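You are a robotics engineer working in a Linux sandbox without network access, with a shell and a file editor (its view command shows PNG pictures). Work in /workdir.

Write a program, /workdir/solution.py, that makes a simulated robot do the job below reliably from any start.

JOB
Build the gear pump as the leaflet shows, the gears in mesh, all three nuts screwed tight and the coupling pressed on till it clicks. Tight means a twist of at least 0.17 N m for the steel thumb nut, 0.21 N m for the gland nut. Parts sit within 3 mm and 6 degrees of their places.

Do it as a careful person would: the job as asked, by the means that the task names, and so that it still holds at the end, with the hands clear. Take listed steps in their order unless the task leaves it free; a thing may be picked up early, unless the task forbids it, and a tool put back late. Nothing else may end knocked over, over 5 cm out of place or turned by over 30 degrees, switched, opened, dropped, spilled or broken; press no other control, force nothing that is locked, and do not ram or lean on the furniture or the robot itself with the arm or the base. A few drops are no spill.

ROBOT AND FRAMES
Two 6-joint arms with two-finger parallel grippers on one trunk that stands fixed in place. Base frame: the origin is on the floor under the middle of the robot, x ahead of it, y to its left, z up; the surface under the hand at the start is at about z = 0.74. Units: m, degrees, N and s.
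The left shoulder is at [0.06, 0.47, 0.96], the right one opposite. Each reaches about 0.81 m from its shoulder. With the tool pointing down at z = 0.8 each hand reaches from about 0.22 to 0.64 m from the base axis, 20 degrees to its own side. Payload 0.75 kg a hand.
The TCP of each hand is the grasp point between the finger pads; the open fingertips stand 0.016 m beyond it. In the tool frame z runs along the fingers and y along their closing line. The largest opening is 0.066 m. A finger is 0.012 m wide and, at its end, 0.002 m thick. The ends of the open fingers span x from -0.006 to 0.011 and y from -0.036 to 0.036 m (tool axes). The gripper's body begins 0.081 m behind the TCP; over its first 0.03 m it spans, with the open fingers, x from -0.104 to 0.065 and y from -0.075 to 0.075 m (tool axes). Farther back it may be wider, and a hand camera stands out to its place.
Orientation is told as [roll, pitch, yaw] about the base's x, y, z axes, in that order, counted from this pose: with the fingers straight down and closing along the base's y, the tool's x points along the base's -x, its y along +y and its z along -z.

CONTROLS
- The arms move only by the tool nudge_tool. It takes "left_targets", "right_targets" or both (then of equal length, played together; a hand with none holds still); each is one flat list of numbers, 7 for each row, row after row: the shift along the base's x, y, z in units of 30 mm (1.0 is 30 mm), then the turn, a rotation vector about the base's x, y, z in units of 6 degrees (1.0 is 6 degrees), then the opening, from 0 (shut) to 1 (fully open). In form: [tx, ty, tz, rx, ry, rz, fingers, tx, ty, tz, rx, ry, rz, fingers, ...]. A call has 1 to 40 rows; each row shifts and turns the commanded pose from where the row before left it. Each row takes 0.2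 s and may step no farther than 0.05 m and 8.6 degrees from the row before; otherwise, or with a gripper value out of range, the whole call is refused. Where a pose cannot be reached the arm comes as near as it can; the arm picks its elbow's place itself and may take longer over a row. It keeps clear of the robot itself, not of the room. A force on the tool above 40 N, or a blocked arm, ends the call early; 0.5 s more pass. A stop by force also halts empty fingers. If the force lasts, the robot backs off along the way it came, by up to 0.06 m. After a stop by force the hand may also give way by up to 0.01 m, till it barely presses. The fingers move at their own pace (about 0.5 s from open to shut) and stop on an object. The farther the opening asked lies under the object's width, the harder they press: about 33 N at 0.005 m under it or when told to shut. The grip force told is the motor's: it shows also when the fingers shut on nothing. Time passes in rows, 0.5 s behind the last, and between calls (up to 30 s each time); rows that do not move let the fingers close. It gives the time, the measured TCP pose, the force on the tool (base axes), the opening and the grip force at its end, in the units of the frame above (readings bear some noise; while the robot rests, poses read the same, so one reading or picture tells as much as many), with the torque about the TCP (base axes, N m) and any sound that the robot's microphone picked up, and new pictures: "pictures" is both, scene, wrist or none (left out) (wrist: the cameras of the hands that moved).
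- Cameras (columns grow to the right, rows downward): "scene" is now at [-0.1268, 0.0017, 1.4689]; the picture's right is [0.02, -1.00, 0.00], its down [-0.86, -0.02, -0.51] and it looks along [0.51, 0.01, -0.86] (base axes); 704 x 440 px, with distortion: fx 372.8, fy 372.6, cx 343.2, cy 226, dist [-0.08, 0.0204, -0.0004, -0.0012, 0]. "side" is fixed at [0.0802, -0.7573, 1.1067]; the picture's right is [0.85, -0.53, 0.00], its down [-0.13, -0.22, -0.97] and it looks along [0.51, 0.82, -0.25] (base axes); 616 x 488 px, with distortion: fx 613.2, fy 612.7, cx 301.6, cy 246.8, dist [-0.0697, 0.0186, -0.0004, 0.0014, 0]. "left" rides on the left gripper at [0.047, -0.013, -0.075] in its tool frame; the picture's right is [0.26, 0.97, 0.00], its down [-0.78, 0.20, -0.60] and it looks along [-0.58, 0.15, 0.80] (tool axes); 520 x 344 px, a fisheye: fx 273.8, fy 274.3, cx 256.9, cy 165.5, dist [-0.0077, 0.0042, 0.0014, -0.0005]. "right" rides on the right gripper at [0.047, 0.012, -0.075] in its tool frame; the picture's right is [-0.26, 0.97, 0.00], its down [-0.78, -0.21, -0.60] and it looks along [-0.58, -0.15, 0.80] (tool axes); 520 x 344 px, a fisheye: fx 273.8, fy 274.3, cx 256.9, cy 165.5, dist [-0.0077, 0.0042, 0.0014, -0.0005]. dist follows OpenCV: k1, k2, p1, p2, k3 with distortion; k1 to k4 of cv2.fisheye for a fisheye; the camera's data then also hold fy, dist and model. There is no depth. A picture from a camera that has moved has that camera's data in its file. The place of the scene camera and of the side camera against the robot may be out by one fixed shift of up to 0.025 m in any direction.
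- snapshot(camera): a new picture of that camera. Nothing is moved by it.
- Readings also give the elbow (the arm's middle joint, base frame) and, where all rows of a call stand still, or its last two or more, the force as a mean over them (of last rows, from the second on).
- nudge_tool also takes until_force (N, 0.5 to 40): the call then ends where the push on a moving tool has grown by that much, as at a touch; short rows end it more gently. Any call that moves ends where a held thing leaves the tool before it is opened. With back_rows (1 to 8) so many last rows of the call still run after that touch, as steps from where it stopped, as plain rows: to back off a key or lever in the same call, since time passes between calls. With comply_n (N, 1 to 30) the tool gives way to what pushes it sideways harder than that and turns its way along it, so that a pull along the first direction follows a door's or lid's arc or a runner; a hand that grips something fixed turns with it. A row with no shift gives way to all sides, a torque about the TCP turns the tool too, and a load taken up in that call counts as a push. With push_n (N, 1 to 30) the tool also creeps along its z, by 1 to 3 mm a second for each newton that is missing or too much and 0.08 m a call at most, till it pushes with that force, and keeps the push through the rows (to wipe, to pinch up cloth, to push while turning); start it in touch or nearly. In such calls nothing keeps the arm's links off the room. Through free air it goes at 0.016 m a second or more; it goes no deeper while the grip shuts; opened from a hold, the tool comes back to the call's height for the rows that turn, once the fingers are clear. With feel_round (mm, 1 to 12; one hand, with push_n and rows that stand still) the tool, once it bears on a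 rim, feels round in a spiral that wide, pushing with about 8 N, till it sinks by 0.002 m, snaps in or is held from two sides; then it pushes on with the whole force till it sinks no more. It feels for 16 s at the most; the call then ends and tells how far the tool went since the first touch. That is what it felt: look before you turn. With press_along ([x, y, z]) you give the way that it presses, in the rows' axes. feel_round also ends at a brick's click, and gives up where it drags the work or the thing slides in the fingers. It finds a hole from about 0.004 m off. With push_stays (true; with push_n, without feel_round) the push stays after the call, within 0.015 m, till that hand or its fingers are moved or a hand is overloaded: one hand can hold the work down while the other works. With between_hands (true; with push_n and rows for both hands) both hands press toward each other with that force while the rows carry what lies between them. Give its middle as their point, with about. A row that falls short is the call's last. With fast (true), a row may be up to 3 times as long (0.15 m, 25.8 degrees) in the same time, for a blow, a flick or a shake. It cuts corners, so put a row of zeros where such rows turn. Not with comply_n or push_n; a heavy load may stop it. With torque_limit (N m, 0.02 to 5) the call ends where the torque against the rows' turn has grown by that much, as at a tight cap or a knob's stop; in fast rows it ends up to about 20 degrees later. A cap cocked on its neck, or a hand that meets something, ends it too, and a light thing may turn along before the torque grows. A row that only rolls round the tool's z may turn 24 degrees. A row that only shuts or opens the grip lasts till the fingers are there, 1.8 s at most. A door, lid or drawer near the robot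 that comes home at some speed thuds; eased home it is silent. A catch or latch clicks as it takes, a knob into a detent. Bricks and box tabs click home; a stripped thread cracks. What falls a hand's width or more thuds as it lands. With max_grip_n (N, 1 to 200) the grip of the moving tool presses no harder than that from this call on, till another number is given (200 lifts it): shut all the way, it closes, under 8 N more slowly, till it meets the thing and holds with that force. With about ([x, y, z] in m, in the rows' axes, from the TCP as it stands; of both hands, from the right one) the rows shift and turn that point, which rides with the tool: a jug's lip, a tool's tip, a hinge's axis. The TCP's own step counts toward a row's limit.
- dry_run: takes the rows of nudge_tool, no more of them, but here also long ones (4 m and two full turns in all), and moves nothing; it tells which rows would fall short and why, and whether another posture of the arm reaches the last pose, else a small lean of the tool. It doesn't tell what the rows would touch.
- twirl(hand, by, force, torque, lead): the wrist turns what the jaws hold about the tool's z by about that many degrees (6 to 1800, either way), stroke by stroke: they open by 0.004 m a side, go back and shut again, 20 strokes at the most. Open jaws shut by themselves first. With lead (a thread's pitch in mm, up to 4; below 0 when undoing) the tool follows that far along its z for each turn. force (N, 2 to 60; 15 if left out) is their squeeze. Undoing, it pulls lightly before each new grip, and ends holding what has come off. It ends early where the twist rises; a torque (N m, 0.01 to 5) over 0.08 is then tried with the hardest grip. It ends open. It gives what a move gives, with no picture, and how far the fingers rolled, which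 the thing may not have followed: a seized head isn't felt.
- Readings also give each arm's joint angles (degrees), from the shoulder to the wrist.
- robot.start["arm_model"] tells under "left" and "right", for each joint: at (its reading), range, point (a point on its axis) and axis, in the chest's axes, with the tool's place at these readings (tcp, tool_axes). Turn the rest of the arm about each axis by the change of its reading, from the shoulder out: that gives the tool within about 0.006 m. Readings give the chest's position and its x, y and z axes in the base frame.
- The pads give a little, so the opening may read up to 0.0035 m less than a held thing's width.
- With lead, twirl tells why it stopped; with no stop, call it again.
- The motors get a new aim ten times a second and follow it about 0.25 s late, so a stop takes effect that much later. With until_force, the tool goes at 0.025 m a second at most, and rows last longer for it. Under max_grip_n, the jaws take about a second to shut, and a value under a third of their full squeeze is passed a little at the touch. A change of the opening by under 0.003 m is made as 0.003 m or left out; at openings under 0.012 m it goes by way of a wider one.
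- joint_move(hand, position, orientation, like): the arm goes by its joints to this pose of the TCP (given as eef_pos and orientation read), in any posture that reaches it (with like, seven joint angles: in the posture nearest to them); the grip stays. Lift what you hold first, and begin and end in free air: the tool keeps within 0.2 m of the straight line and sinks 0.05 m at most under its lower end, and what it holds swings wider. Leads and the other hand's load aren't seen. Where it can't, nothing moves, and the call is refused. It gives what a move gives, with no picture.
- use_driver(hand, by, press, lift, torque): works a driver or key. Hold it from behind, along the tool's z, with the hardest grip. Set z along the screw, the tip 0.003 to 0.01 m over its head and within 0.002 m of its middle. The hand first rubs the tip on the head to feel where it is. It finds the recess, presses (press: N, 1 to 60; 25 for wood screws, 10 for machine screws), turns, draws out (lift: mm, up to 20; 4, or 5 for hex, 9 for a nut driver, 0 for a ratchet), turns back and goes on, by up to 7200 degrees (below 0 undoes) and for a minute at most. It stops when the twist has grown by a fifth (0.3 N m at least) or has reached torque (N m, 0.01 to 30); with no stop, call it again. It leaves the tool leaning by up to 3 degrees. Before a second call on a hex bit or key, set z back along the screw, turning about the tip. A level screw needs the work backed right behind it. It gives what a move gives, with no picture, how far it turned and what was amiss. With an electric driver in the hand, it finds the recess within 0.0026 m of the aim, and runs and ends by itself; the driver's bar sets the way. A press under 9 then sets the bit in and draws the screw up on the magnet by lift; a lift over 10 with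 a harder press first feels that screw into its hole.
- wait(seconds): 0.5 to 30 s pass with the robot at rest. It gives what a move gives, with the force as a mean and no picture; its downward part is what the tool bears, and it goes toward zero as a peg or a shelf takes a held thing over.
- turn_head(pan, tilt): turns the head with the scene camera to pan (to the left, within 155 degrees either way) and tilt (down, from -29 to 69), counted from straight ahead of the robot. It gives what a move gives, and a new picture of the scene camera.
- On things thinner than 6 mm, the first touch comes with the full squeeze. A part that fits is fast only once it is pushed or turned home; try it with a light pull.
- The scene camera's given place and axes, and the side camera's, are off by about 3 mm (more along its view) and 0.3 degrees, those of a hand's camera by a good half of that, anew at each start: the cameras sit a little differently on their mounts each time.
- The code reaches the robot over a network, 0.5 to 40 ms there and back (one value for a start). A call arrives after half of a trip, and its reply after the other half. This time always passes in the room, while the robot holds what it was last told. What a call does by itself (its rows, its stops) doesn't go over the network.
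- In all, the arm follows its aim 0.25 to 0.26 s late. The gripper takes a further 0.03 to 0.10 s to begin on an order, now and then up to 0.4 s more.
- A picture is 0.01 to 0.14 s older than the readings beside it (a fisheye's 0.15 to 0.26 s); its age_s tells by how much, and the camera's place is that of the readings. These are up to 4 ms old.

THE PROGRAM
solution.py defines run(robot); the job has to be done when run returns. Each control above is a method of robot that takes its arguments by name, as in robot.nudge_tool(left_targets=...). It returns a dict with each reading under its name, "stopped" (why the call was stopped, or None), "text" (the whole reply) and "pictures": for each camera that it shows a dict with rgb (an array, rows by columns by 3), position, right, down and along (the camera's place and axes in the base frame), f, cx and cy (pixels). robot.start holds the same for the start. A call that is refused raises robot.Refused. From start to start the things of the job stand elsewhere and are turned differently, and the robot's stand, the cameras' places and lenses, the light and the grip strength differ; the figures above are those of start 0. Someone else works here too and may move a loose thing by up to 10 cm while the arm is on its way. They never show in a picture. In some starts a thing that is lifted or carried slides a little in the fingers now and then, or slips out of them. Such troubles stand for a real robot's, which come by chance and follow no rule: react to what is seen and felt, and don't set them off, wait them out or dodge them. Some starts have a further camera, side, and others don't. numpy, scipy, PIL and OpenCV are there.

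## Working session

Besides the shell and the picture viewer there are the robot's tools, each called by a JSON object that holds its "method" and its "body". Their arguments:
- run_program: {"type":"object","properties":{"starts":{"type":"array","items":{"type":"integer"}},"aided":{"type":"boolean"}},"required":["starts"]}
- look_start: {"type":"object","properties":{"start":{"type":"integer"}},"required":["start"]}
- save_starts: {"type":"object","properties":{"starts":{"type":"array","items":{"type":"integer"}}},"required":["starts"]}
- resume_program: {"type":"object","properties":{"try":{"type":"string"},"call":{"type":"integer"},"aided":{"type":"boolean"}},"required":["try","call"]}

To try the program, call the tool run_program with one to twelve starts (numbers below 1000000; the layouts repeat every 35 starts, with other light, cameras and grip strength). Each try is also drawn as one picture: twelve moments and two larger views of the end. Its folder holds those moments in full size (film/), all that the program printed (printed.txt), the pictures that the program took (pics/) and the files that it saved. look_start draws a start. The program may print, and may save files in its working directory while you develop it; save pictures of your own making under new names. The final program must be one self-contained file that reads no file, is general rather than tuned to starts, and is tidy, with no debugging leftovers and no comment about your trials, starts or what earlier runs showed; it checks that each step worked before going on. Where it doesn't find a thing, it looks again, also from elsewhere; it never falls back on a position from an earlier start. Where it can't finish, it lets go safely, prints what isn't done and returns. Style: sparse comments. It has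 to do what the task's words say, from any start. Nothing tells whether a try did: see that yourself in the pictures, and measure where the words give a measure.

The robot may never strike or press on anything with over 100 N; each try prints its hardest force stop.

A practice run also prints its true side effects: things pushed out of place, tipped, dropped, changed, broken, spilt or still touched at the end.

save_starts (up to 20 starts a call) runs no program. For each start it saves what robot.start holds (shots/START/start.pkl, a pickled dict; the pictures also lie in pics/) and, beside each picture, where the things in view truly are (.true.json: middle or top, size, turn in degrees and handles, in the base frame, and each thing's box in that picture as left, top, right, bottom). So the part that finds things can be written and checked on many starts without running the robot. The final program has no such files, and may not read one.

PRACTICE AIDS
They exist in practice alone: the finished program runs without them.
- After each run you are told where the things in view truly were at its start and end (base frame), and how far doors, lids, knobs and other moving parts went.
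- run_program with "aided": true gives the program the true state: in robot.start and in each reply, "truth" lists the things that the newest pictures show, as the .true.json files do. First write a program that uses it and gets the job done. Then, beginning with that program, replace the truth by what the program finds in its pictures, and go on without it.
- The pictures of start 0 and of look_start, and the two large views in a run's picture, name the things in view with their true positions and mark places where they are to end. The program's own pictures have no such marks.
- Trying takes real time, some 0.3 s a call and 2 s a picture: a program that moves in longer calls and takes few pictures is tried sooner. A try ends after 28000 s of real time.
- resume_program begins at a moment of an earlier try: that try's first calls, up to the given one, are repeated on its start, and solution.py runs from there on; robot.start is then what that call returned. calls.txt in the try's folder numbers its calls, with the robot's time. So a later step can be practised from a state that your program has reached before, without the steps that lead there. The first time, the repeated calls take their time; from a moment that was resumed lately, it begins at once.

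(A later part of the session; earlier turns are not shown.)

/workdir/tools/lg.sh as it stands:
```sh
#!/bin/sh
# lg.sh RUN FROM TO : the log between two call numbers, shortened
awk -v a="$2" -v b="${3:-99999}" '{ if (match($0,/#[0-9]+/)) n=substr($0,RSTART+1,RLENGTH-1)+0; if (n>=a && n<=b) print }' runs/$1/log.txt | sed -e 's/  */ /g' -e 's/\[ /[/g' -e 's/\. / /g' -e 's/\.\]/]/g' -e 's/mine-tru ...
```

```bash
cd /workdir && tools/lg.sh 043_start2 168 450
```

```text
 #168 line/rake [-1.8 0.2 4.8] [-0.1 4 -0.3] F [3 -2 5]
 #169 rake/insert [-1.5 1.2 -0.1] [-0 3.7 0 ] F [-2 2 6]
 #170 slide/rake [-0.8 -0.2 -4.8] [-0.1 3.9 -0.1] F [-11 8 2]
 #171 sink/insert [-0.1 0.1 -8 ] [-0 0.1 -0.2] F [14 -7 -5]
 #172 line/sink [-0.6 0.1 -13.8] [-0.1 0.2 0.1] F [-5 3 3]
 release #172 dowel pin
 fit #176 jig [0.1 0.1 0.1 -0.1 -0 -0 ] 0.85 251 pic 54 ok
 fit #176 height dowel pin [0.1 -0 0.1 0 0 -0 ] 0.72 13 pic 55 -> 0.1 T [14 36] foot 28 tilt 0 yaw 168.0 | d [-0.1 -0.1 0.1]
STEP gear case #176 t258
 survey #180 gear case [517.7 -197 -3.2] T [-62 -220] foot 0 tilt 0 yaw -94.0 | d [0.8 0.3 0 ]
 survey #180 cover [654 -190.6 4.7] T [75 -213] foot 0 tilt 0 yaw -86.0 | d [0.1 -0.4 -0.4]
 survey #180 thumb nut [420 -8 0] T [-163 -31] foot 0 tilt 0 yaw -94.0 | d [4.3 0.4 -0.2]
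 survey #180 thumb nut [378 -179 0] T [-204 -200] foot 0 tilt 0 yaw -62.0 | d [3.1 -1.5 -0.2]
 survey #180 seal [456 289 0] T [-124 267] foot 0 tilt 0 yaw -87.0 | d [1.5 -0.6 0 ]
 survey #180 gland nut [414 -276.5 0 ] T [-166 -299] foot 0 tilt 0 yaw -129.0 | d [1 -0.1 -0.2]
 survey #180 coupling [409.5 260.5 0 ] T [-172 235] foot 0 tilt 0 yaw -78.0 | d [3 3 0]
 fit #183 spot gear case [-0.9 -0.4 -0.6 -0 0 -0.4] 0.87 267 pic 56 ok T [-62 -220] foot 0 tilt 0 yaw -94.0 | d [-0.2 -0.1 -0.6]
 fit #183 spot cover [-1.6 0.4 -0.2 -0 0 -0.4] 0.87 165 pic 57 ok T [75 -213] foot 0 tilt 0 yaw -86.0 | d [-1.5 -0.1 -0.6]
 fit #183 spot thumb nut [0 0 0 0 0 0] 0.00 0 pic 58 NO T [-204 -200] foot 0 tilt 0 yaw -62.0 | d [3.1 -1.5 -0.2]
 fit #183 spot gland nut [0 0 0 0 0 0] 0.00 0 pic 59 NO T [-166 -299] foot 0 tilt 0 yaw -129.0 | d [1 -0.1 -0.2]
 drag gear case ((0, 46), 0) [516.7 -197.4 -3.6] -> [525 -195 -3.6]
 take #183 gear case right heading -4 lean 45 put None [516.7 -197.4 -3.6]
 fit #187 spot gear case [1 -0.2 0.1 0.1 0.1 0.1] 0.94 364 pic 60 ok T [-62 -220] foot 0 tilt 0 yaw -94.0 | d [0.8 -0.3 -0.5]
 fit #190 spot gear case [0 0.1 0.1 -0.1 -0.1 -0.1] 0.90 368 pic 61 ok T [-62 -220] foot 0 tilt 0 yaw -94.0 | d [0.8 -0.2 -0.4]
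 fit #193 spot gear case [0.2 0 0 0 0 0 ] 0.88 293 pic 62 ok T [-62 -220] foot 0 tilt 0 yaw -94.0 | d [1 -0.2 -0.4]
 fit #195 spot gear case [0.1 0.2 -0 -0 -0 -0.6] 0.89 298 pic 63 ok T [-61 -220] foot 0 tilt 0 yaw -94.0 | d [0.1 0 -0.4]
 release #196 gear case
 fit #203 spot gear case [0.7 -0.6 -0.6 -0 0 1.6] 0.88 264 pic 64 ok T [-55 -217] foot 0 tilt 0 yaw -92.0 | d [-0.8 0.4 -0.6]
 fit #203 spot cover [-0.1 0 0 -0 -0 -0.1] 0.85 136 pic 65 ok T [75 -213] foot 0 tilt 0 yaw -86.0 | d [-1.5 -0.1 -0.6]
 fit #203 spot thumb nut [0 0 0 0 0 0] 0.00 0 pic 66 NO T [-204 -200] foot 0 tilt 0 yaw -62.0 | d [3.1 -1.5 -0.2]
 fit #203 spot gland nut [0 0 0 0 0 0] 0.00 0 pic 67 NO T [-166 -299] foot 0 tilt 0 yaw -129.0 | d [1 -0.1 -0.2]
 take #203 gear case right heading -2 lean 45 put None [523.1 -194 -1.5]
 fit #207 spot gear case [0.9 -0.2 -0.3 0 0.1 -0.1] 0.97 308 pic 68 ok T [-55 -217] foot 0 tilt 0 yaw -92.0 | d [0.1 0.2 -0.9]
 fit #210 spot gear case [0.2 0.7 0.6 0 -0.1 0.2] 0.95 408 pic 69 ok T [-55 -217] foot 0 tilt 0 yaw -92.0 | d [0.3 0.9 -0.3]
 fit #213 spot gear case [0.1 -0.5 -0.2 0 -0 -0.1] 0.85 346 pic 70 ok T [-55 -217] foot 0 tilt 0 yaw -92.0 | d [0.4 0.4 -0.5]
 fit #215 spot gear case [-0.6 0.4 -0.1 0 0 1.5] 0.83 340 pic 71 ok T [-56 -217] foot 0 tilt 0 yaw -90.0 | d [0.8 0.8 -0.6]
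 fit #218 held gear case [0.1 0.5 -0.9 -0.6 -3.3 0.2] 0.26 107 pic 72 near 0.26 far 0.22 lean 45.6 T [-51 -218] foot 39 tilt 9 yaw -95.0 | d [-4.1 0.7 1.9]
 #221 line/hover [-8.5 -1.2 25.8] [2.9 -2.2 0.1] F [-4 -4 -2]
 fit #222 jig [1.3 0.5 -0.2 0.1 -0.1 -0.2] 0.72 42 pic 73 ok
 fit #222 held gear case [1.1 0.4 -1 -2.6 -8.9 -4.3] 0.85 347 pic 74 near 0.85 far 0.84 lean 36.8 T [-1 -7] foot 100 tilt 9 yaw -95.0 | d [-0.7 0 0.1]
 #223 line/hover [-5.3 -4.8 18.2] [2.6 -2.8 -0.3] F [-15 -16 -4]
 fit #224 jig [-0.6 0.4 0.6 -0.1 0 0.2] 0.84 103 pic 75 ok
 fit #224 held gear case [0 0 -0 -0.2 -0.8 -0.3] 0.86 349 pic 76 near 0.86 far 0.86 lean 36.1 T [-1 -7] foot 96 tilt 4 yaw -91.0 | d [0.2 -0.4 0.3]
 #225 line/rake [-5.3 -0.9 4.1] [2.9 -2.5 -0.2] F [-14 -14 -2]
 #226 rake/insert [-2.7 -0.1 0 ] [2.9 -2.9 0 ] F [-13 -16 1]
 #227 slide/rake [-1.2 0.1 -3.5] [2.9 -2.8 -0.1] F [-10 -12 -2]
 #228 insert/put_on [-1.1 -0.4 -6.5] [-0.4 0.6 -0.2] F [-12 -14 -3]
 # 229 nudge_tool | stopped in row 4 (right hand): the force on the tool passed its limit at 40 N (the readings are from after the stop); the commanded pose is now the measured one
 #230 line/insert [-1 0.2 -14.7] [-0.2 0.3 0.1] F [1 1 -7]
!! #230 gear case: stopped in row 4 (right hand): the force on the tool passed its limit at 40 N (the readings are from after the stop); the commanded pose is now the measured one
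 # 231 nudge_tool | stopped in row 4 (right hand): the force on the tool passed its limit at 40 N (the readings are from after the stop); the commanded pose is now the measured one
 #232 line/cross [-2.9 0.5 -5.8] [-0.2 1.5 0.3] F [-7 -8 -7]
!! #232 gear case: stopped in row 4 (right hand): the force on the tool passed its limit at 40 N (the readings are from after the stop); the commanded pose is now the measured one
 # 233 nudge_tool | stopped in row 4 (right hand): the force on the tool passed its limit at 40 N (the readings are from after the stop); the commanded pose is now the measured one
 #234 line/cross [-1 0.3 1.6] [0.5 0.8 -0.6] F [-4 -3 -4]
!! #234 gear case: the right hand holds nothing
 release #234 gear case
 fit #238 jig [1.4 0.7 -0.1 0.1 0.1 -0.3] 0.54 42 pic 77 NO
 fit #238 height gear case [0.2 0.3 0.6 -0.1 0 0 ] 0.78 82 pic 78 -> 0.6 T [0 0] foot 42 tilt 0 yaw -90.0 | d [0.2 0.3 0.6]
STEP drive gear #238 t344
 take #238 drive gear left heading 60 lean 38 put -24 [587.7 357.6 28.2]
 fit #245 spot drive gear [1.5 0.2 0.3 0 0 0.3] 0.60 79 pic 79 ok T [10 334] foot 4 tilt 0 yaw -79.0 | d [0.6 1.6 -0.6]
 fit #248 spot drive gear [-0 -0.4 0.5 -0.1 -0.1 0.5] 0.71 152 pic 80 ok T [10 334] foot 4 tilt 0 yaw -79.0 | d [0.6 1.4 -0.1]
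 fit #251 spot drive gear [-0.1 -0.3 0.4 -0.1 -0 -0.2] 0.74 166 pic 81 ok T [10 334] foot 4 tilt 0 yaw -79.0 | d [0.6 1.1 0.4]
 shut #252 [-0.1 0.7 -1 ] w 6.8 33.1
 fit #255 held drive gear [0.1 0.2 0.3 -0.7 0.9 -0.4] 0.74 134 pic 82 near 0.74 far 0.74 lean 39.2 T [9 334] foot 54 tilt 0 yaw -79.0 | d [0.9 1.6 0.9]
 insert #255 drive gear
 #259 line/hover [-3 -0.7 29.5] [-0.2 3.8 0.1] F [2 -1 3]
 fit #260 jig [0.3 -0.3 -0.3 0 -0.2 0.2] 0.63 159 pic 83 ok
 fit #260 held drive gear [0 0.1 -0.1 -0.3 0.2 -0.2] 0.72 129 pic 84 near 0.72 far 0.69 lean 39.5 T [-2 13] foot 74 tilt 3 yaw -163.0 | d [0.9 -0.5 0.5]
 #261 line/insert [-3.4 0.6 17.7] [-0 4.1 0.3] F [4 -1 2]
 #262 line/hover [-2.9 0.4 10.8] [-0 4.1 0.2] F [2 -2 3]
 fit #263 jig [-0.1 0.1 0 0.2 0.1 0.2] 0.65 239 pic 85 ok
 fit #263 held drive gear [-0.1 0.1 -0 -0 -0.2 0 ] 0.75 134 pic 86 near 0.75 far 0.74 lean 39.3 T [-1 13] foot 56 tilt 3 yaw -163.0 | d [0.4 0.1 0.9]
 #264 line/rake [-2.2 -1.2 5.2] [-0.3 3.8 -0 ] F [-2 0 2]
 #265 rake/insert [-0.3 -1.3 -0.5] [-0.2 3.6 -0.2] F [-10 10 4]
 #266 slide/rake [0 0.3 -2.1] [-0.2 3.6 -0.1] F [-9 7 2]
 #267 rake/insert [1.8 -0.2 -5.1] [-0.1 3.5 0.1] F [-4 3 4]
 #268 sink/insert [0.9 -0.3 -6 ] [0 -0.2 -0.1] F [11 -11 -3]
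 #269 line/sink [0.9 -0.3 -10.2] [-0 -0.3 0 ] F [-3 2 2]
 #270 line/sink [0.6 -0.4 -13.8] [-0 -0.1 0.1] F [-8 7 3]
 #271 line/sink [2.1 -0.3 -15.9] [0.1 -0.5 -0.1] F [-5 3 6]
 release #271 drive gear
 fit #275 jig [0.1 -0.2 0.2 0.3 0.2 0.3] 0.71 188 pic 87 ok
 fit #275 height drive gear [-0.3 -0.3 2.2 0.1 -0.1 -1.8] 0.73 71 pic 88 -> 2.2 T [1 12] foot 30 tilt 0 yaw -166.0 | d [-1.5 0.6 1.7]
STEP idler gear #275 t398
 take #275 idler gear left heading 58 lean 45 put -2 [587.9 297.5 27.4]
 fit #280 spot idler gear [1.2 0.1 0.5 -0 0 1 ] 0.65 65 pic 89 ok T [10 274] foot 4 tilt 0 yaw -79.0 | d [0.5 1.3 -0.8]
 fit #283 spot idler gear [-0.2 -0.2 0.7 -0 -0 0.2] 0.69 127 pic 90 ok T [10 274] foot 4 tilt 0 yaw -79.0 | d [0.4 1 -0.1]
 fit #285 spot idler gear [-0.6 -0.2 0.5 -0 -0 0.2] 0.74 136 pic 91 ok T [10 274] foot 4 tilt 0 yaw -79.0 | d [-0.1 0.6 0.4]
 shut #286 [0.4 0.5 -2.4] w 6.6 33.1
 fit #289 held idler gear [0 0.2 0.2 -0.5 1 -0.2] 0.72 124 pic 92 near 0.72 far 0.74 lean 46.2 T [11 273] foot 57 tilt 0 yaw -79.0 | d [-0.7 0.8 1.2]
 insert #289 idler gear
 #293 line/hover [-2.4 -0.4 26.9] [0 4 -0] F [-12 14 0]
 fit #294 jig [1 -0.1 -0.1 0.3 -0 0.5] 0.64 157 pic 93 ok
 fit #294 held idler gear [0 0.2 -0.1 0.1 0.2 -0.2] 0.75 131 pic 94 near 0.75 far 0.77 lean 46.2 T [-2 -13] foot 72 tilt 3 yaw -141.0 | d [0.3 0.1 1.3]
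 #295 line/insert [-2 -0.2 18.5] [-0.1 3.8 -0.1] F [2 -3 3]
 #296 line/hover [-2.8 0.7 10.6] [-0.1 3.8 -0.1] F [-0 -0 3]
 fit #297 jig [0.1 -0.2 -0.2 -0 0.1 -0.2] 0.63 236 pic 95 ok
 fit #297 held idler gear [-0 -0.1 0 -0.2 0.8 -0.6] 0.64 111 pic 96 near 0.64 far 0.63 lean 47.1 T [-2 -12] foot 54 tilt 3 yaw -140.0 | d [-0.8 0.7 0.9]
 #298 line/rake [-2.7 0.7 3.4] [-0 4.1 0.1] F [-12 15 1]
 #299 rake/insert [-1 -1.4 -0.3] [-0.1 3.8 0 ] F [-6 7 2]
 #300 slide/rake [-1.4 -1.2 -4.2] [0 4 -0] F [-6 5 2]
 #301 sink/insert [-0.8 -0.1 -8.5] [-0.1 0.3 -0.3] F [10 -12 -7]
 #302 line/sink [-1 -0.5 -12.6] [-0.1 0 -0.1] F [-5 5 5]
 #303 line/sink [0.6 -0 -15.4] [0 -0.3 -0.2] F [-7 9 4]
 release #303 idler gear
 fit #307 jig [0.1 -0 -0.1 0.2 0.1 0.4] 0.66 202 pic 97 ok
 fit #307 height idler gear [-0.4 -0 2.1 -0 -0.3 -1 ] 0.69 46 pic 98 -> 2.1 T [1 -12] foot 30 tilt 0 yaw -142.0 | d [-1.4 -0.2 1.4]
STEP cover #307 t444
 survey #311 cover [652.4 -190.3 4.2] T [75 -213] foot 0 tilt 0 yaw -86.0 | d [-1.5 -0.1 -0.6]
 survey #311 thumb nut [420 -8 0] T [-163 -31] foot 0 tilt 0 yaw -94.0 | d [4.3 0.4 -0.2]
 survey #311 thumb nut [378 -179 0] T [-204 -200] foot 0 tilt 0 yaw -62.0 | d [3.1 -1.5 -0.2]
 survey #311 seal [456 289 0] T [-124 267] foot 0 tilt 0 yaw -87.0 | d [1.5 -0.6 0 ]
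 survey #311 gland nut [414 -276.5 0 ] T [-166 -299] foot 0 tilt 0 yaw -129.0 | d [1 -0.1 -0.2]
 survey #311 coupling [409.5 260.5 0 ] T [-172 235] foot 0 tilt 0 yaw -78.0 | d [3 3 0]
 fit #314 spot cover [1 0.6 0.3 0 -0 0.2] 0.86 283 pic 99 ok T [75 -213] foot 0 tilt 0 yaw -86.0 | d [-0.6 0.6 -0.3]
 drag cover ((0.0, 12.5), 45) [653.3 -189.6 4.4] -> [555 -225 4.4]
 take #314 cover right heading 49 lean 45 put None [653.3 -189.6 4.4]
 fit #318 spot cover [0 -0.1 -0.1 0 0 -0.1] 0.80 261 pic 100 ok T [75 -213] foot 0 tilt 0 yaw -86.0 | d [-0.6 0.6 -0.5]
 fit #321 spot cover [0.2 -0.2 0.1 0 0 0.1] 0.76 347 pic 101 ok T [75 -213] foot 0 tilt 0 yaw -86.0 | d [-0.3 0.4 -0.4]
 fit #323 spot cover [0.1 0.2 0 0 0 -0 ] 0.72 325 pic 102 ok T [75 -213] foot 0 tilt 0 yaw -86.0 | d [-0.3 0.6 -0.4]
 fit #325 spot cover [0 -0.2 0 -0 0 -0.3] 0.71 300 pic 103 ok T [75 -213] foot 0 tilt 0 yaw -86.0 | d [-0.2 0.4 -0.3]
 release #328 cover
 fit #335 spot cover [-0.3 -0.1 -0.2 0 -0 0.1] 0.87 287 pic 104 ok T [-23 -250] foot 0 tilt 0 yaw -86.0 | d [-1 0.6 -0.6]
 fit #335 spot gland nut [0 0 0 0 0 0] 0.00 0 pic 105 NO T [-166 -299] foot 0 tilt 0 yaw -129.0 | d [1 -0.1 -0.2]
 take #335 cover right heading 49 lean 45 put None [554.9 -226.7 4.2]
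 fit #339 spot cover [0.1 0.2 -0.3 0 -0 -0 ] 0.82 260 pic 106 ok T [-23 -250] foot 0 tilt 0 yaw -86.0 | d [-0.9 0.8 -0.9]
 fit #342 spot cover [0.1 -0.2 0.1 -0 0.1 -0.1] 0.74 345 pic 107 ok T [-23 -250] foot 0 tilt 0 yaw -86.0 | d [-0.8 0.6 -0.8]
 fit #344 spot cover [0 -0.1 0.2 -0 -0 0 ] 0.68 308 pic 108 ok T [-23 -250] foot 0 tilt 0 yaw -86.0 | d [-0.8 0.6 -0.6]
 fit #346 spot cover [0.7 0 0 -0 0 -0.4] 0.68 286 pic 109 ok T [-23 -250] foot 0 tilt 0 yaw -86.0 | d [-0.1 0.7 -0.6]
 fit #349 held cover [-0 0 -0 0.1 -0 -0 ] 0.76 324 pic 110 near 0.76 far 0.76 lean 45.1 T [-22 -250] foot 51 tilt 0 yaw -87.0 | d [-0.5 -0.3 -1 ]
 #352 line/hover [-4.8 -1.2 18.6] [-0 0.2 -0.1] F [-4 -5 -3]
 fit #353 jig [-0.3 -0.1 1 0.2 -0.4 -0.2] 0.78 6 pic 111 NO
 fit #353 held cover [-0 -0 -0 -0 0 -0] 0.78 332 pic 112 near 0.78 far 0.78 lean 45.1 T [-2 -4] foot 130 tilt 0 yaw -90.0 | d [-0.4 -0.1 0.3]
 #354 line/hover [-3.7 -0.8 8.9] [0.1 0.3 -0.1] F [-10 -10 -3]
 fit #355 jig [0 -0.6 0.4 0.2 0.9 0.4] 0.68 22 pic 113 ok
 fit #355 held cover [0 0 -0 -0 -0 -0] 0.80 343 pic 114 near 0.80 far 0.80 lean 45.1 T [-2 -3] foot 120 tilt 0 yaw -90.0 | d [-0.7 0.4 0.3]
 #356 peck/insert [2.4 0.3 19.2] [0 -1.1 0.1] F [10 10 -6]
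 #357 peck/insert [2.7 0.9 0.6] [0.1 -1.4 0.3] F [1 2 1]
 #358 peck/insert [-1.6 -0.4 0.6] [0.2 0.4 -0.1] F [9 9 -14]
 #359 peck/insert [1.1 -1.8 11.2] [-0.1 -0 -0.1] F [-7 -7 -8]
 #360 peck/insert [1.5 -1.7 2.1] [-0 -0.8 -0.1] F [9 9 -4]
 #361 peck/insert [5.7 -1 1.1] [-0.1 -2.6 0.3] F [1 1 4]
 #362 peck/insert [-1 -1.3 9.7] [-0.2 0.6 0 ] F [6 5 -11]
 #363 peck/insert [1.6 -0.2 0.4] [0 -0.6 -0.2] F [10 10 4]
 #364 peck/insert [-2.4 -0.5 5.5] [-0.2 1.5 -0.1] F [-16 -16 -4]
 #365 peck/insert [-1.1 -0.1 0.5] [-0 0.7 -0.2] F [22 22 -7]
 #366 peck/insert [-2 -0.2 5.3] [-0.2 1.4 0.1] F [-16 -16 -3]
 #367 peck/insert [-1.3 0.6 -2.1] [0.2 0.8 -0.1] F [11 12 -4]
 #368 peck/insert [-0.6 -0.6 -8.9] [-0.3 0 -0.1] F [23 22 -11]
 #369 line/insert [-0.1 -0.1 -9.3] [0 -0.2 -0.1] F [-2 -1 -7]
 #370 line/insert [1.6 -0.5 -13.2] [-0.2 -0.5 -0.1] F [-7 -6 -2]
 #371 line/insert [4.8 -0.3 -13.2] [-0.1 -1.4 -0.1] F [-8 -8 2]
 #372 line/insert [5.1 -0.4 -27.1] [0 -0.3 0 ] F [-18 -16 -3]
 #373 line/insert [5.8 0 -30.2] [0.1 -0.7 -0.1] F [0 0 1]
 #374 line/insert [6.6 0.1 -30.6] [0.4 -1 -0.5] F [-3 -3 4]
 #375 line/insert [8.2 0 -30.4] [0.7 -1.2 -0.5] F [-12 -11 5]
 #376 line/insert [11.5 -0.7 -30.4] [0.8 -1.9 -0.7] F [-20 -20 10]
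 #377 line/insert [15 -1 -31.5] [0.8 -2.4 -0.7] F [-21 -18 11]
 release #377 cover
 fit #381 jig [-0 1.5 1.5 -0.1 -0 0 ] 0.39 2 pic 115 NO
 fit #381 height cover [-0.1 0.7 13.3 -0.8 0.2 -0 ] 0.29 69 pic 116 -> None T [1 1] foot 69 tilt 5 yaw -89.0 | d [-1 -1 -17.4]
 fit #384 jig [-0.4 0 0.5 -0.4 0.5 -0.1] 0.80 129 pic 117 ok
 fit #384 height cover [0.8 -0.9 7.7 -0.3 0.1 3.1] 0.27 87 pic 118 -> None T [1 1] foot 69 tilt 5 yaw -89.0 | d [-1 -1 -17.4]
 fit #387 jig [-2.1 0.2 -0.4 -0.2 2.1 -0.2] 0.71 183 pic 119 ok
 fit #387 height cover [0.3 0.9 11.6 -0.1 -0.1 -0.1] 0.27 88 pic 120 -> None T [1 1] foot 69 tilt 5 yaw -89.0 | d [-1 -1 -17.4]
STEP thumb nut #387 t566
 take #387 thumb nut right heading -29 lean 42 put 20 [378 -179 0]
 fit #391 spot thumb nut [-2.1 1.7 -0.4 -0 0 -0 ] 0.79 63 pic 121 ok T [-204 -200] foot 0 tilt 0 yaw -62.0 | d [1 0.2 -0.6]
 fit #394 spot thumb nut [-0.2 -0 -0.3 -0 -0 -0 ] 0.85 84 pic 122 ok T [-204 -200] foot 0 tilt 0 yaw -62.0 | d [0.8 0.2 -0.9]
 fit #396 spot thumb nut [0.2 -0.1 -0.1 -0 -0.1 -0 ] 0.75 73 pic 123 ok T [-204 -200] foot 0 tilt 0 yaw -62.0 | d [1 0.1 -1 ]
 shut #397 [0.4 1.4 1.2] w 20.7 32.5
 fit #400 held thumb nut [0.1 -0.1 0.1 -0.6 -0.1 0 ] 0.85 65 pic 124 near 0.85 far 0.85 lean 41.6 T [-202 -198] foot 51 tilt 0 yaw -62.0 | d [0.9 0.1 -1.4]
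 insert #400 thumb nut
 #404 line/hover [-3.2 1 28.6] [-0.1 -0.3 0.1] F [2 1 4]
 fit #405 jig [-0.4 0.5 1.7 -0 0.4 -0.5] 0.27 82 pic 125 NO
 fit #405 held thumb nut [-0 -0 -0.2 -0.3 0.4 0 ] 0.83 64 pic 126 near 0.83 far 0.86 lean 41.9 T [-4 -56] foot 107 tilt 0 yaw -13.0 | d [0.4 0.3 -0.8]
 #406 line/insert [-3.8 1 17.7] [0.1 0.1 0.4] F [1 1 3]
 #407 line/hover [-3.5 0.9 10.8] [0.1 0 0.2] F [-2 0 4]
 fit #408 jig [-0.5 0.8 2.2 0.5 -0 -0.5] 0.27 122 pic 127 NO
 fit #408 held thumb nut [0.1 -0.1 -0 -0.4 0.2 -0 ] 0.79 62 pic 128 near 0.79 far 0.81 lean 41.9 T [-3 -56] foot 91 tilt 0 yaw -12.0 | d [0 0.4 -0.5]
 #409 line/rake [-1.7 0.4 10.5] [-0.1 -0.5 0.3] F [-1 -1 7]
 #410 rake/insert [3.1 0.9 10.3] [-0.2 -1.3 0.5] F [-9 -8 10]
 #411 line/rise [4.1 1.8 10.7] [-0 -1.7 0.5] F [4 4 -1]
 #412 line/insert [-6.1 0.3 14.3] [0 0.5 -0.1] F [11 12 -5]
 #413 line/hover [-2.5 0.4 10.8] [0 0 -0] F [-10 -10 2]
 fit #414 jig [0.1 0.3 0.2 -0.1 0.2 0 ] 0.27 115 pic 129 NO
 fit #414 held thumb nut [0.1 -0.1 -0 -0.3 0.3 -0 ] 0.80 62 pic 130 near 0.80 far 0.85 lean 42.0 T [-3 -56] foot 91 tilt 0 yaw -13.0 | d [1 0.7 -0.5]
 #415 line/rake [-0.4 0.3 10.5] [-0.1 -0.7 0.1] F [1 2 6]
 #416 rake/insert [1.3 0.1 9.8] [-0.5 -1 0.5] F [-9 -9 13]
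 #417 slide/rake [2.1 -0.1 9.6] [-0.5 -1.2 0.5] F [-7 -7 13]
 #418 slide/rake [4.5 -0.2 9.4] [-0.4 -1.4 0.4] F [-10 -12 10]
 #419 line/rise [5.2 0 9.9] [-0.2 -1.6 0.3] F [5 5 -1]
 #420 line/insert [-2.8 0.4 17.3] [0.2 -0.2 0.1] F [12 12 -5]
 #421 line/hover [-2.6 0.6 10.4] [0.1 -0.2 0.1] F [1 0 4]
 fit #422 jig [-0.4 0.6 1.9 0.5 -0 -0.4] 0.28 126 pic 131 NO
 fit #422 held thumb nut [0 -0.2 0.2 1.7 4.3 0 ] 0.82 63 pic 132 near 0.82 far 0.84 lean 46.6 T [-4 -56] foot 90 tilt 5 yaw -13.0 | d [1.6 0.7 -0.7]
 #423 line/rake [-0.4 0.3 10.3] [0.1 -0.7 0.2] F [9 10 -1]
 #424 rake/insert [2.1 0.8 10.1] [-0.2 -1.1 0.1] F [-6 -7 10]
 #425 slide/rake [3.8 1.2 10.3] [-0.2 -1.2 0.2] F [-8 -9 9]
 #426 line/rise [4 1.3 10.6] [-0.1 -1.4 -0 ] F [4 3 -3]
 #427 line/insert [-3 -0.1 17.4] [0.3 -0.1 -0.1] F [9 10 -7]
 #428 line/hover [-3.8 -0.8 10.6] [0.1 0.1 -0.2] F [-1 -1 5]
 fit #429 jig [0.3 0.1 -0.1 -0.3 0.2 0 ] 0.25 97 pic 133 NO
 fit #429 held thumb nut [-0 -0.2 -0 -0.6 0.5 -0 ] 0.85 65 pic 134 near 0.85 far 0.82 lean 46.7 T [-4 -58] foot 91 tilt 1 yaw -13.0 | d [1.8 1 -0.7]
 #430 line/rake [-0.8 -0.2 10.6] [-0.1 -0.7 0.5] F [1 1 7]
 #431 rake/insert [2.9 -0.5 10.2] [-0.2 -1.4 0.5] F [-8 -7 9]
 #432 line/rise [3.4 -0.9 10.4] [-0.2 -1.7 0.3] F [5 5 -2]
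 #433 line/insert [-3.5 2.2 17.1] [-0.1 -0 -0 ] F [10 10 -6]
 #434 line/hover [-3.7 2.7 10.5] [0 -0.1 0.2] F [1 1 4]
 fit #435 jig [0.5 -0 -0.6 -0.3 -0 0 ] 0.25 104 pic 135 NO
 fit #435 held thumb nut [0 -0.2 -0 -0.6 0.4 0 ] 0.87 66 pic 136 near 0.87 far 0.82 lean 46.8 T [-6 -55] foot 91 tilt 1 yaw -13.0 | d [1.6 0.7 -0.9]
 #436 line/rake [-0.3 2.7 10.3] [-0.1 -0.7 0.4] F [-7 -7 7]
 #437 rake/insert [1.9 2.7 9.8] [-0.2 -1.4 0.4] F [-3 -3 11]
 #438 slide/rake [3 2.7 9.7] [-0.3 -1.5 0.6] F [-8 -8 12]
 #439 line/rise [3.4 2.5 10.2] [-0.2 -1.6 0.4] F [-1 -1 -0]
 #440 line/insert [-2.9 -0.3 17 ] [-0.1 -0.1 0 ] F [10 11 -8]
 #441 line/hover [-3.8 -1.1 10.4] [0 -0.1 0.3] F [-3 -3 5]
 fit #442 jig [0.6 0.1 -0.7 -0.3 0.1 0.1] 0.25 97 pic 137 NO
 fit #442 held thumb nut [0.1 -0.2 0.1 0.9 2.9 -0 ] 0.86 64 pic 138 near 0.86 far 0.90 lean 49.7 T [-4 -58] foot 90 tilt 3 yaw -13.0 | d [2 0.8 -0.8]
 #443 line/rake [0.7 -2.3 10.2] [-0.1 -0.8 0.2] F [2 2 8]
 #444 rake/insert [1.2 -2.4 10.1] [-0.4 -1.1 0.4] F [-3 -2 11]
 #445 slide/rake [2.2 -2.4 9.9] [-0.5 -1.1 0.4] F [-7 -8 11]
 #446 slide/rake [3.9 -2.5 9.4] [-0.4 -1.2 0.4] F [-8 -9 12]
 #447 line/rise [4.3 -2.4 9.8] [-0.3 -1.1 0.5] F [-4 -6 -1]
!! #447 thumb nut: the thumb nut doesn't go on
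 insert #447 thumb nut
```

```bash
cd /workdir && tools/lg.sh 043_start3 116 292 | grep -v "survey\|spot\| jig " | cut -c1-170 | awk 'NR<=200' | head -120
```

```text
 fit #116 held dowel pin [-0.2 0 -0.2 -0.3 0.8 -0 ] 0.57 20 pic 37 near 0.57 far 0.58 lean 42.6 T [11 171] foot 51 tilt 1 yaw -88.0 | d [-0.3 -0.5 -0.6]
 insert #116 dowel pin
 #120 line/hover [-4.8 0.1 27.6] [-0.1 4.1 -0 ] F [-15 13 1]
 fit #121 held dowel pin [1.7 1.4 -3 4.1 -4.8 0 ] 0.56 20 pic 39 near 0.45 far 0.56 lean 36.3 T [12 -33] foot 69 tilt 4 yaw 179.0 | d [1.2 -2.2 -3.5]
 #122 line/insert [-3.8 -0.4 16.5] [-0.3 3.9 -0 ] F [-12 10 2]
 #123 line/hover [-2.2 0.3 12 ] [-0.1 3.6 0.1] F [3 -2 2]
 fit #124 held dowel pin [-2.4 -1.8 2.3 -0.5 0.3 -0 ] 0.81 29 pic 41 near 0.60 far 0.81 lean 36.8 T [12 -33] foot 53 tilt 10 yaw 180.0 | d [-0.7 1 -1.2]
 #125 line/rake [-4.2 1.1 -0.5] [-0 3.9 0.4] F [14 -11 2]
 # 126 nudge_tool | left hand out of reach, approached as far as the arm can: row 5 (row 5: joint 2 at its end (1 is at the shoulder); short by 0.003 m and 0.0 degrees)
 #126 rake/insert [-3.8 0.3 0.1] [0.1 3.9 0.2] F [-13 11 2]
!! #126 dowel pin: the left arm can't reach a pose
 insert #126 dowel pin
!! #129 dowel pin: the left arm can't reach a pose
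 insert #129 dowel pin
 #132 line/hover [-5.3 0.7 26.5] [0.1 4.1 0.2] F [-10 10 1]
 fit #133 held dowel pin [-0.1 0.1 0.1 0.3 -0.1 0 ] 0.76 27 pic 43 near 0.76 far 0.71 lean 36.6 T [13 -34] foot 68 tilt 10 yaw 180.0 | d [-0.9 1.2 -0.7]
 #134 line/insert [-3.8 0.2 20.8] [-0 3.6 0.2] F [-0 -0 -4]
 #135 line/hover [-6 0.5 6.4] [0.2 4.2 -0 ] F [-10 7 2]
 fit #136 held dowel pin [-0.1 -0.1 -0.1 -2.5 2.9 -0 ] 0.71 27 pic 45 near 0.71 far 0.74 lean 40.4 T [13 -34] foot 53 tilt 10 yaw 180.0 | d [-1 0.9 -1 ]
 #137 line/rake [-2.6 0.6 6.1] [0 4.1 -0 ] F [21 -18 -4]
 #138 rake/insert [0.4 -0.2 -0.9] [0.2 3.5 -0.2] F [-18 13 2]
 #139 slide/rake [0.6 -0.1 -0.9] [0.1 3.6 -0.3] F [-20 16 5]
 #140 slide/rake [3.3 0.6 -0.5] [0.1 3.3 -0.2] F [-17 14 4]
 #141 line/rise [5.5 1 11.5] [0.4 2.8 -0.5] F [10 -8 -5]
 #142 line/insert [-3.5 -0.3 17 ] [0 3.9 -0.1] F [21 -17 -5]
 #143 line/hover [-2.5 0.5 12.4] [0.2 3.6 0.1] F [-4 3 3]
 fit #144 held dowel pin [0 -0.1 -0.1 -1 0.8 -0 ] 0.52 19 pic 47 near 0.52 far 0.55 lean 41.7 T [14 -36] foot 54 tilt 6 yaw 180.0 | d [-0.6 1.4 -0.9]
 #145 line/rake [-2.2 -0.7 4.3] [0.1 4.1 -0.1] F [16 -14 -3]
 #146 rake/insert [-1.2 -0 -3.7] [0 4.2 -0.2] F [-12 9 3]
 #147 sink/insert [1.8 0.3 -1.2] [-0.2 -0.2 -0 ] F [13 -10 1]
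 #148 line/sink [4.3 1.3 -0.8] [-0.1 -0.8 0.1] F [-14 12 7]
 #149 line/rise [6.4 1.5 8.9] [0.1 -0.9 -0.1] F [12 -8 -7]
 #150 line/insert [-4 0.6 14.6] [-0 4.2 0.2] F [-16 12 2]
 #151 line/hover [-0.8 1.2 11.8] [0.2 3.5 0.2] F [4 -3 2]
 fit #152 held dowel pin [0 -0 0.1 -0.9 0.9 -0 ] 0.40 16 pic 49 near 0.40 far 0.43 lean 42.9 T [16 -37] foot 54 tilt 7 yaw -180.0 | d [-1.1 1.4 -1.2]
 #153 line/rake [-3.4 -1 2 ] [-0 4.3 -0 ] F [20 -15 -5]
 #154 rake/insert [-0.9 0.4 -1.6] [-0.2 3.6 -0.1] F [-16 12 5]
 #155 rake/insert [0.6 0.5 -1.8] [-0.2 3.7 0 ] F [-16 13 7]
 #156 sink/insert [1.6 0.5 -1.1] [-0.1 -0.1 -0.2] F [14 -10 -1]
 #157 line/sink [4.2 1.2 -0.7] [0 -0.7 0.2] F [-14 10 8]
 #158 line/rise [4.6 0.6 7.3] [-0.1 -0.7 -0 ] F [16 -13 -6]
 #159 line/insert [-4.4 0.1 15.4] [-0.1 4.1 0 ] F [-15 13 2]
 #160 line/hover [-2.2 0.6 9.9] [0.3 4.2 -0.4] F [-9 7 2]
 fit #161 held dowel pin [0 -0.1 0.1 -0.9 0.9 -0 ] 0.47 19 pic 51 near 0.47 far 0.47 lean 44.2 T [15 -36] foot 52 tilt 7 yaw 180.0 | d [-0.9 0.9 -0.9]
 #162 line/rake [-2.8 -0 4.1] [0.2 4.3 -0 ] F [20 -16 -5]
 #163 rake/insert [0.4 -0.7 0.1] [0.1 3.4 0.1] F [-5 5 2]
 #164 slide/rake [1.4 -0.2 -0.7] [-0.1 3.5 0.1] F [-20 16 6]
 #165 slide/rake [4 0 -0.4] [0 3.2 0.2] F [-17 13 4]
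 #166 line/rise [3.1 0 5.6] [0 3.6 0.2] F [1 -0 -6]
 #167 line/insert [-2.8 0.5 17.1] [-0.1 3.9 0 ] F [17 -14 -6]
 #168 line/hover [-2.2 0.9 9 ] [-0.2 3.8 -0.1] F [-14 11 4]
 fit #169 held dowel pin [-0.8 -0.7 0.6 2 -2.5 -0 ] 0.57 22 pic 53 near 0.46 far 0.57 lean 41.0 T [15 -35] foot 51 tilt 7 yaw 180.0 | d [-1.1 1.1 -0.3]
 #170 line/rake [-2.9 3.5 3.4] [-0.1 4.3 -0.3] F [-16 14 1]
 #171 rake/insert [1.3 2.7 0.3] [-0.1 3.3 -0.1] F [6 -6 3]
 #172 slide/rake [1.7 2.6 0.2] [0.1 3.4 0 ] F [-15 12 5]
 #173 slide/rake [3.5 2.6 0.1] [0.1 3.3 0.1] F [-17 14 4]
 #174 line/rise [5.2 3.1 13 ] [0.4 2.6 0.1] F [22 -17 -4]
 #175 line/insert [-4 -1 16.5] [0.1 4.1 -0.1] F [22 -18 -4]
 #176 line/hover [-4.8 -2.5 5.6] [-0.1 4.5 -0 ] F [-9 8 2]
 fit #177 held dowel pin [-0 0 0.1 0.4 -0.7 -0 ] 0.72 27 pic 55 near 0.72 far 0.73 lean 40.2 T [11 -37] foot 47 tilt 11 yaw -180.0 | d [-1.1 1.4 -0.4]
 #178 line/rake [-3.3 -2 3.3] [-0.1 3.9 0 ] F [-18 14 2]
 #179 rake/insert [0.1 -0.9 -0.6] [0 3.7 0.1] F [-13 11 4]
 #180 slide/rake [0.5 0.1 -2.3] [-0 3.9 0.2] F [-5 6 3]
 #181 rake/insert [1.2 0.4 -3.6] [-0.1 4 0.1] F [-21 17 6]
 #182 sink/insert [1.9 -0 -4.1] [0.1 -0.5 -0 ] F [19 -16 -4]
 #183 line/sink [2 0.2 -4.6] [0.1 -0.4 -0 ] F [-20 16 7]
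 #184 line/sink [4.1 0.1 -5.2] [0.1 -0.7 0 ] F [-14 13 9]
 # 185 nudge_tool | stopped in row 6 (left hand): the force on the tool passed its limit at 40 N (the readings are from after the stop); the commanded pose is now the mea
 #186 line/rise [3.7 0.1 -4.5] [0.2 -0.6 -0.1] F [-3 1 -2]
!! #186 dowel pin: stopped in row 6 (left hand): the force on the tool passed its limit at 40 N (the readings are from after the stop); the commanded pose is now the meas
 insert #186 dowel pin
 #190 line/hover [-4.1 0.5 27.2] [-0.3 4.1 0.2] F [-17 14 1]
 fit #191 held dowel pin [-2.1 -1.6 1.2 -0.2 0.1 -0 ] 0.57 21 pic 57 near 0.46 far 0.57 lean 40.3 T [14 -34] foot 68 tilt 15 yaw -177.0 | d [-2.6 2.4 0.5]
 #192 line/insert [-3.9 1 18.8] [0.2 4.1 -0.1] F [-17 15 2]
 #193 line/hover [-3.2 0.7 11.1] [0.1 4.1 -0.1] F [-18 14 2]
 fit #194 held dowel pin [-0 -0.1 -0.1 -0 -0.2 -0 ] 0.70 27 pic 59 near 0.70 far 0.71 lean 40.2 T [16 -37] foot 51 tilt 14 yaw -177.0 | d [-2.5 3 0.3]
 #195 line/rake [-1.4 0.9 8.8] [0.1 3.6 -0 ] F [-1 1 2]
 #196 rake/insert [-0.9 1.2 0.5] [-0 3.6 0.2] F [-5 4 4]
 #197 slide/rake [-0.5 0.1 -0.1] [-0 3.6 0 ] F [-17 14 5]
 #198 slide/rake [0.3 0.3 -0.4] [-0.3 3.8 0.1] F [-18 16 6]
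 #199 slide/rake [1.3 0.2 -0.5] [-0.3 3.7 0.2] F [-18 15 6]
 #200 slide/rake [2.9 0.2 -2.1] [-0 3.3 0.1] F [8 -5 6]
 #201 rake/insert [2 -0.1 -3.3] [0.3 3 -0 ] F [-1 -1 3]
 #202 sink/insert [-0.2 -0.1 -1.5] [0.4 -1 -0.1] F [23 -20 -6]
 #203 line/sink [-0.7 -0.1 -1.5] [0.5 -1.3 -0.2] F [-9 6 2]
 #204 line/rise [-1.4 0.4 11.8] [0.8 -2.1 -0.3] F [15 -12 -6]
 #205 line/insert [-7.9 0.7 17.1] [0 3.8 0.1] F [-17 13 2]
 #206 line/hover [-8.1 0.6 9.1] [0.1 3.8 -0 ] F [-19 14 1]
 fit #207 held dowel pin [0.1 -0 -0 0 -0.3 -0 ] 0.77 29 pic 61 near 0.77 far 0.78 lean 40.0 T [13 -33] foot 49 tilt 14 yaw -173.0 | d [-2.4 2.6 0.9]
 #208 line/rake [-4.6 -0.1 -1 ] [-0.2 3.5 0.4] F [-12 10 13]
 #209 rake/insert [-1.6 -0 -2.2] [0.2 3.1 -0.2] F [-4 4 12]
 #210 rake/insert [0.8 -0.1 -4.6] [0.1 2.8 -0.2] F [-10 8 12]
 #211 sink/insert [1.3 0 -4.6] [0.1 -0.7 -0.1] F [14 -10 5]
 #212 line/sink [3.4 -0.3 -6.7] [0.1 -1.1 -0.3] F [-8 6 11]
 #213 line/sink [5.7 -0.4 -9.4] [0.1 -1.2 -0.2] F [0 0 11]
 release #213 dowel pin
 fit #217 height dowel pin [-0.4 0.4 13.3 -0.2 -0.2 0 ] 0.24 17 pic 63 -> None T [22 -64] foot 10 tilt 90 yaw -38.0 | d [-8 28 30]
 fit #221 height dowel pin [-0 -0 13.5 -0 -0 0 ] 0.12 3 pic 65 -> None T [22 -64] foot 10 tilt 90 yaw -38.0 | d [-8 28 30]
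 fit #225 height dowel pin [0.1 -0.2 9 0.1 0.1 0 ] 0.31 8 pic 67 -> None T [22 -64] foot 10 tilt 90 yaw -38.0 | d [-8 28 30]
STEP dowel pin #225 t331
 take #225 dowel pin left heading 48 lean 38 put -54 [586.9 236.9 -0.2]
 shut #235 [-0.3 0.1 -0.7] w 6.7 33.6
 fit #238 held dowel pin [-0.3 -0.3 -3.7 -0.1 0.2 -0 ] 0.60 25 pic 71 near 0.41 far 0.60 lean 38.3 T [12 219] foot 50 tilt 0 yaw -99.0 | d [0.4 0.4 -0.7]
 insert #238 dowel pin
 #242 line/hover [-1.8 -1.6 28.1] [-0.3 3.8 -0.2] F [3 -2 4]
 fit #243 held dowel pin [-0.1 -0.1 -0 -0.4 0.3 -0 ] 0.86 36 pic 73 near 0.86 far 0.87 lean 38.9 T [12 36] foot 69 tilt 4 yaw 159.0 | d [0.3 -0.2 -0.3]
 #244 line/insert [-2.1 -1 18.7] [-0 3.8 -0.3] F [3 -0 4]
 #245 line/hover [-3.5 -0.6 10.7] [0 3.9 -0 ] F [1 0 4]
 fit #246 held dowel pin [-0 0.1 0.2 1.9 -1.6 0 ] 0.42 11 pic 75 near 0.42 far 0.42 lean 36.4 T [12 38] foot 52 tilt 4 yaw 159.0 | d [0.3 -0.6 -0.8]
 #247 line/rake [-2.6 -0.3 3.2] [-0.1 4 -0.3] F [-15 10 2]
 #248 rake/insert [0.1 0.1 -0.9] [0.1 3.6 -0.2] F [-9 6 3]
 #249 slide/rake [0.8 0.1 -3.5] [0 3.7 -0.3] F [-16 11 3]
 #250 sink/insert [0.7 0 -7.6] [-0.1 0.1 -0.3] F [17 -10 -6]
 #251 line/sink [0.9 -0.3 -11.4] [-0.2 -0.1 -0.2] F [0 -0 5]
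 release #251 dowel pin
 fit #255 height dowel pin [-0.1 -0.3 0.5 0.1 -0.2 0 ] 0.82 17 pic 77 -> 0.5 T [14 36] foot 28 tilt 0 yaw 159.0 | d [-0.3 0.2 0.5]
STEP gear case #255 t376
 take #262 gear case right heading -2 lean 45 put None [534 -196 -2]
 fit #277 held gear case [-0.1 0.1 0.3 -0.1 -1.5 0.5] 0.19 77 pic 85 near 0.19 far 0.24 lean 45.0 T [-41 -212] foot 38 tilt 8 yaw -95.0 | d [-0.2 -0.1 3.7]
 #280 line/hover [-7.3 0.6 30.3] [3 -2.7 0.1] F [0 2 -1]
```

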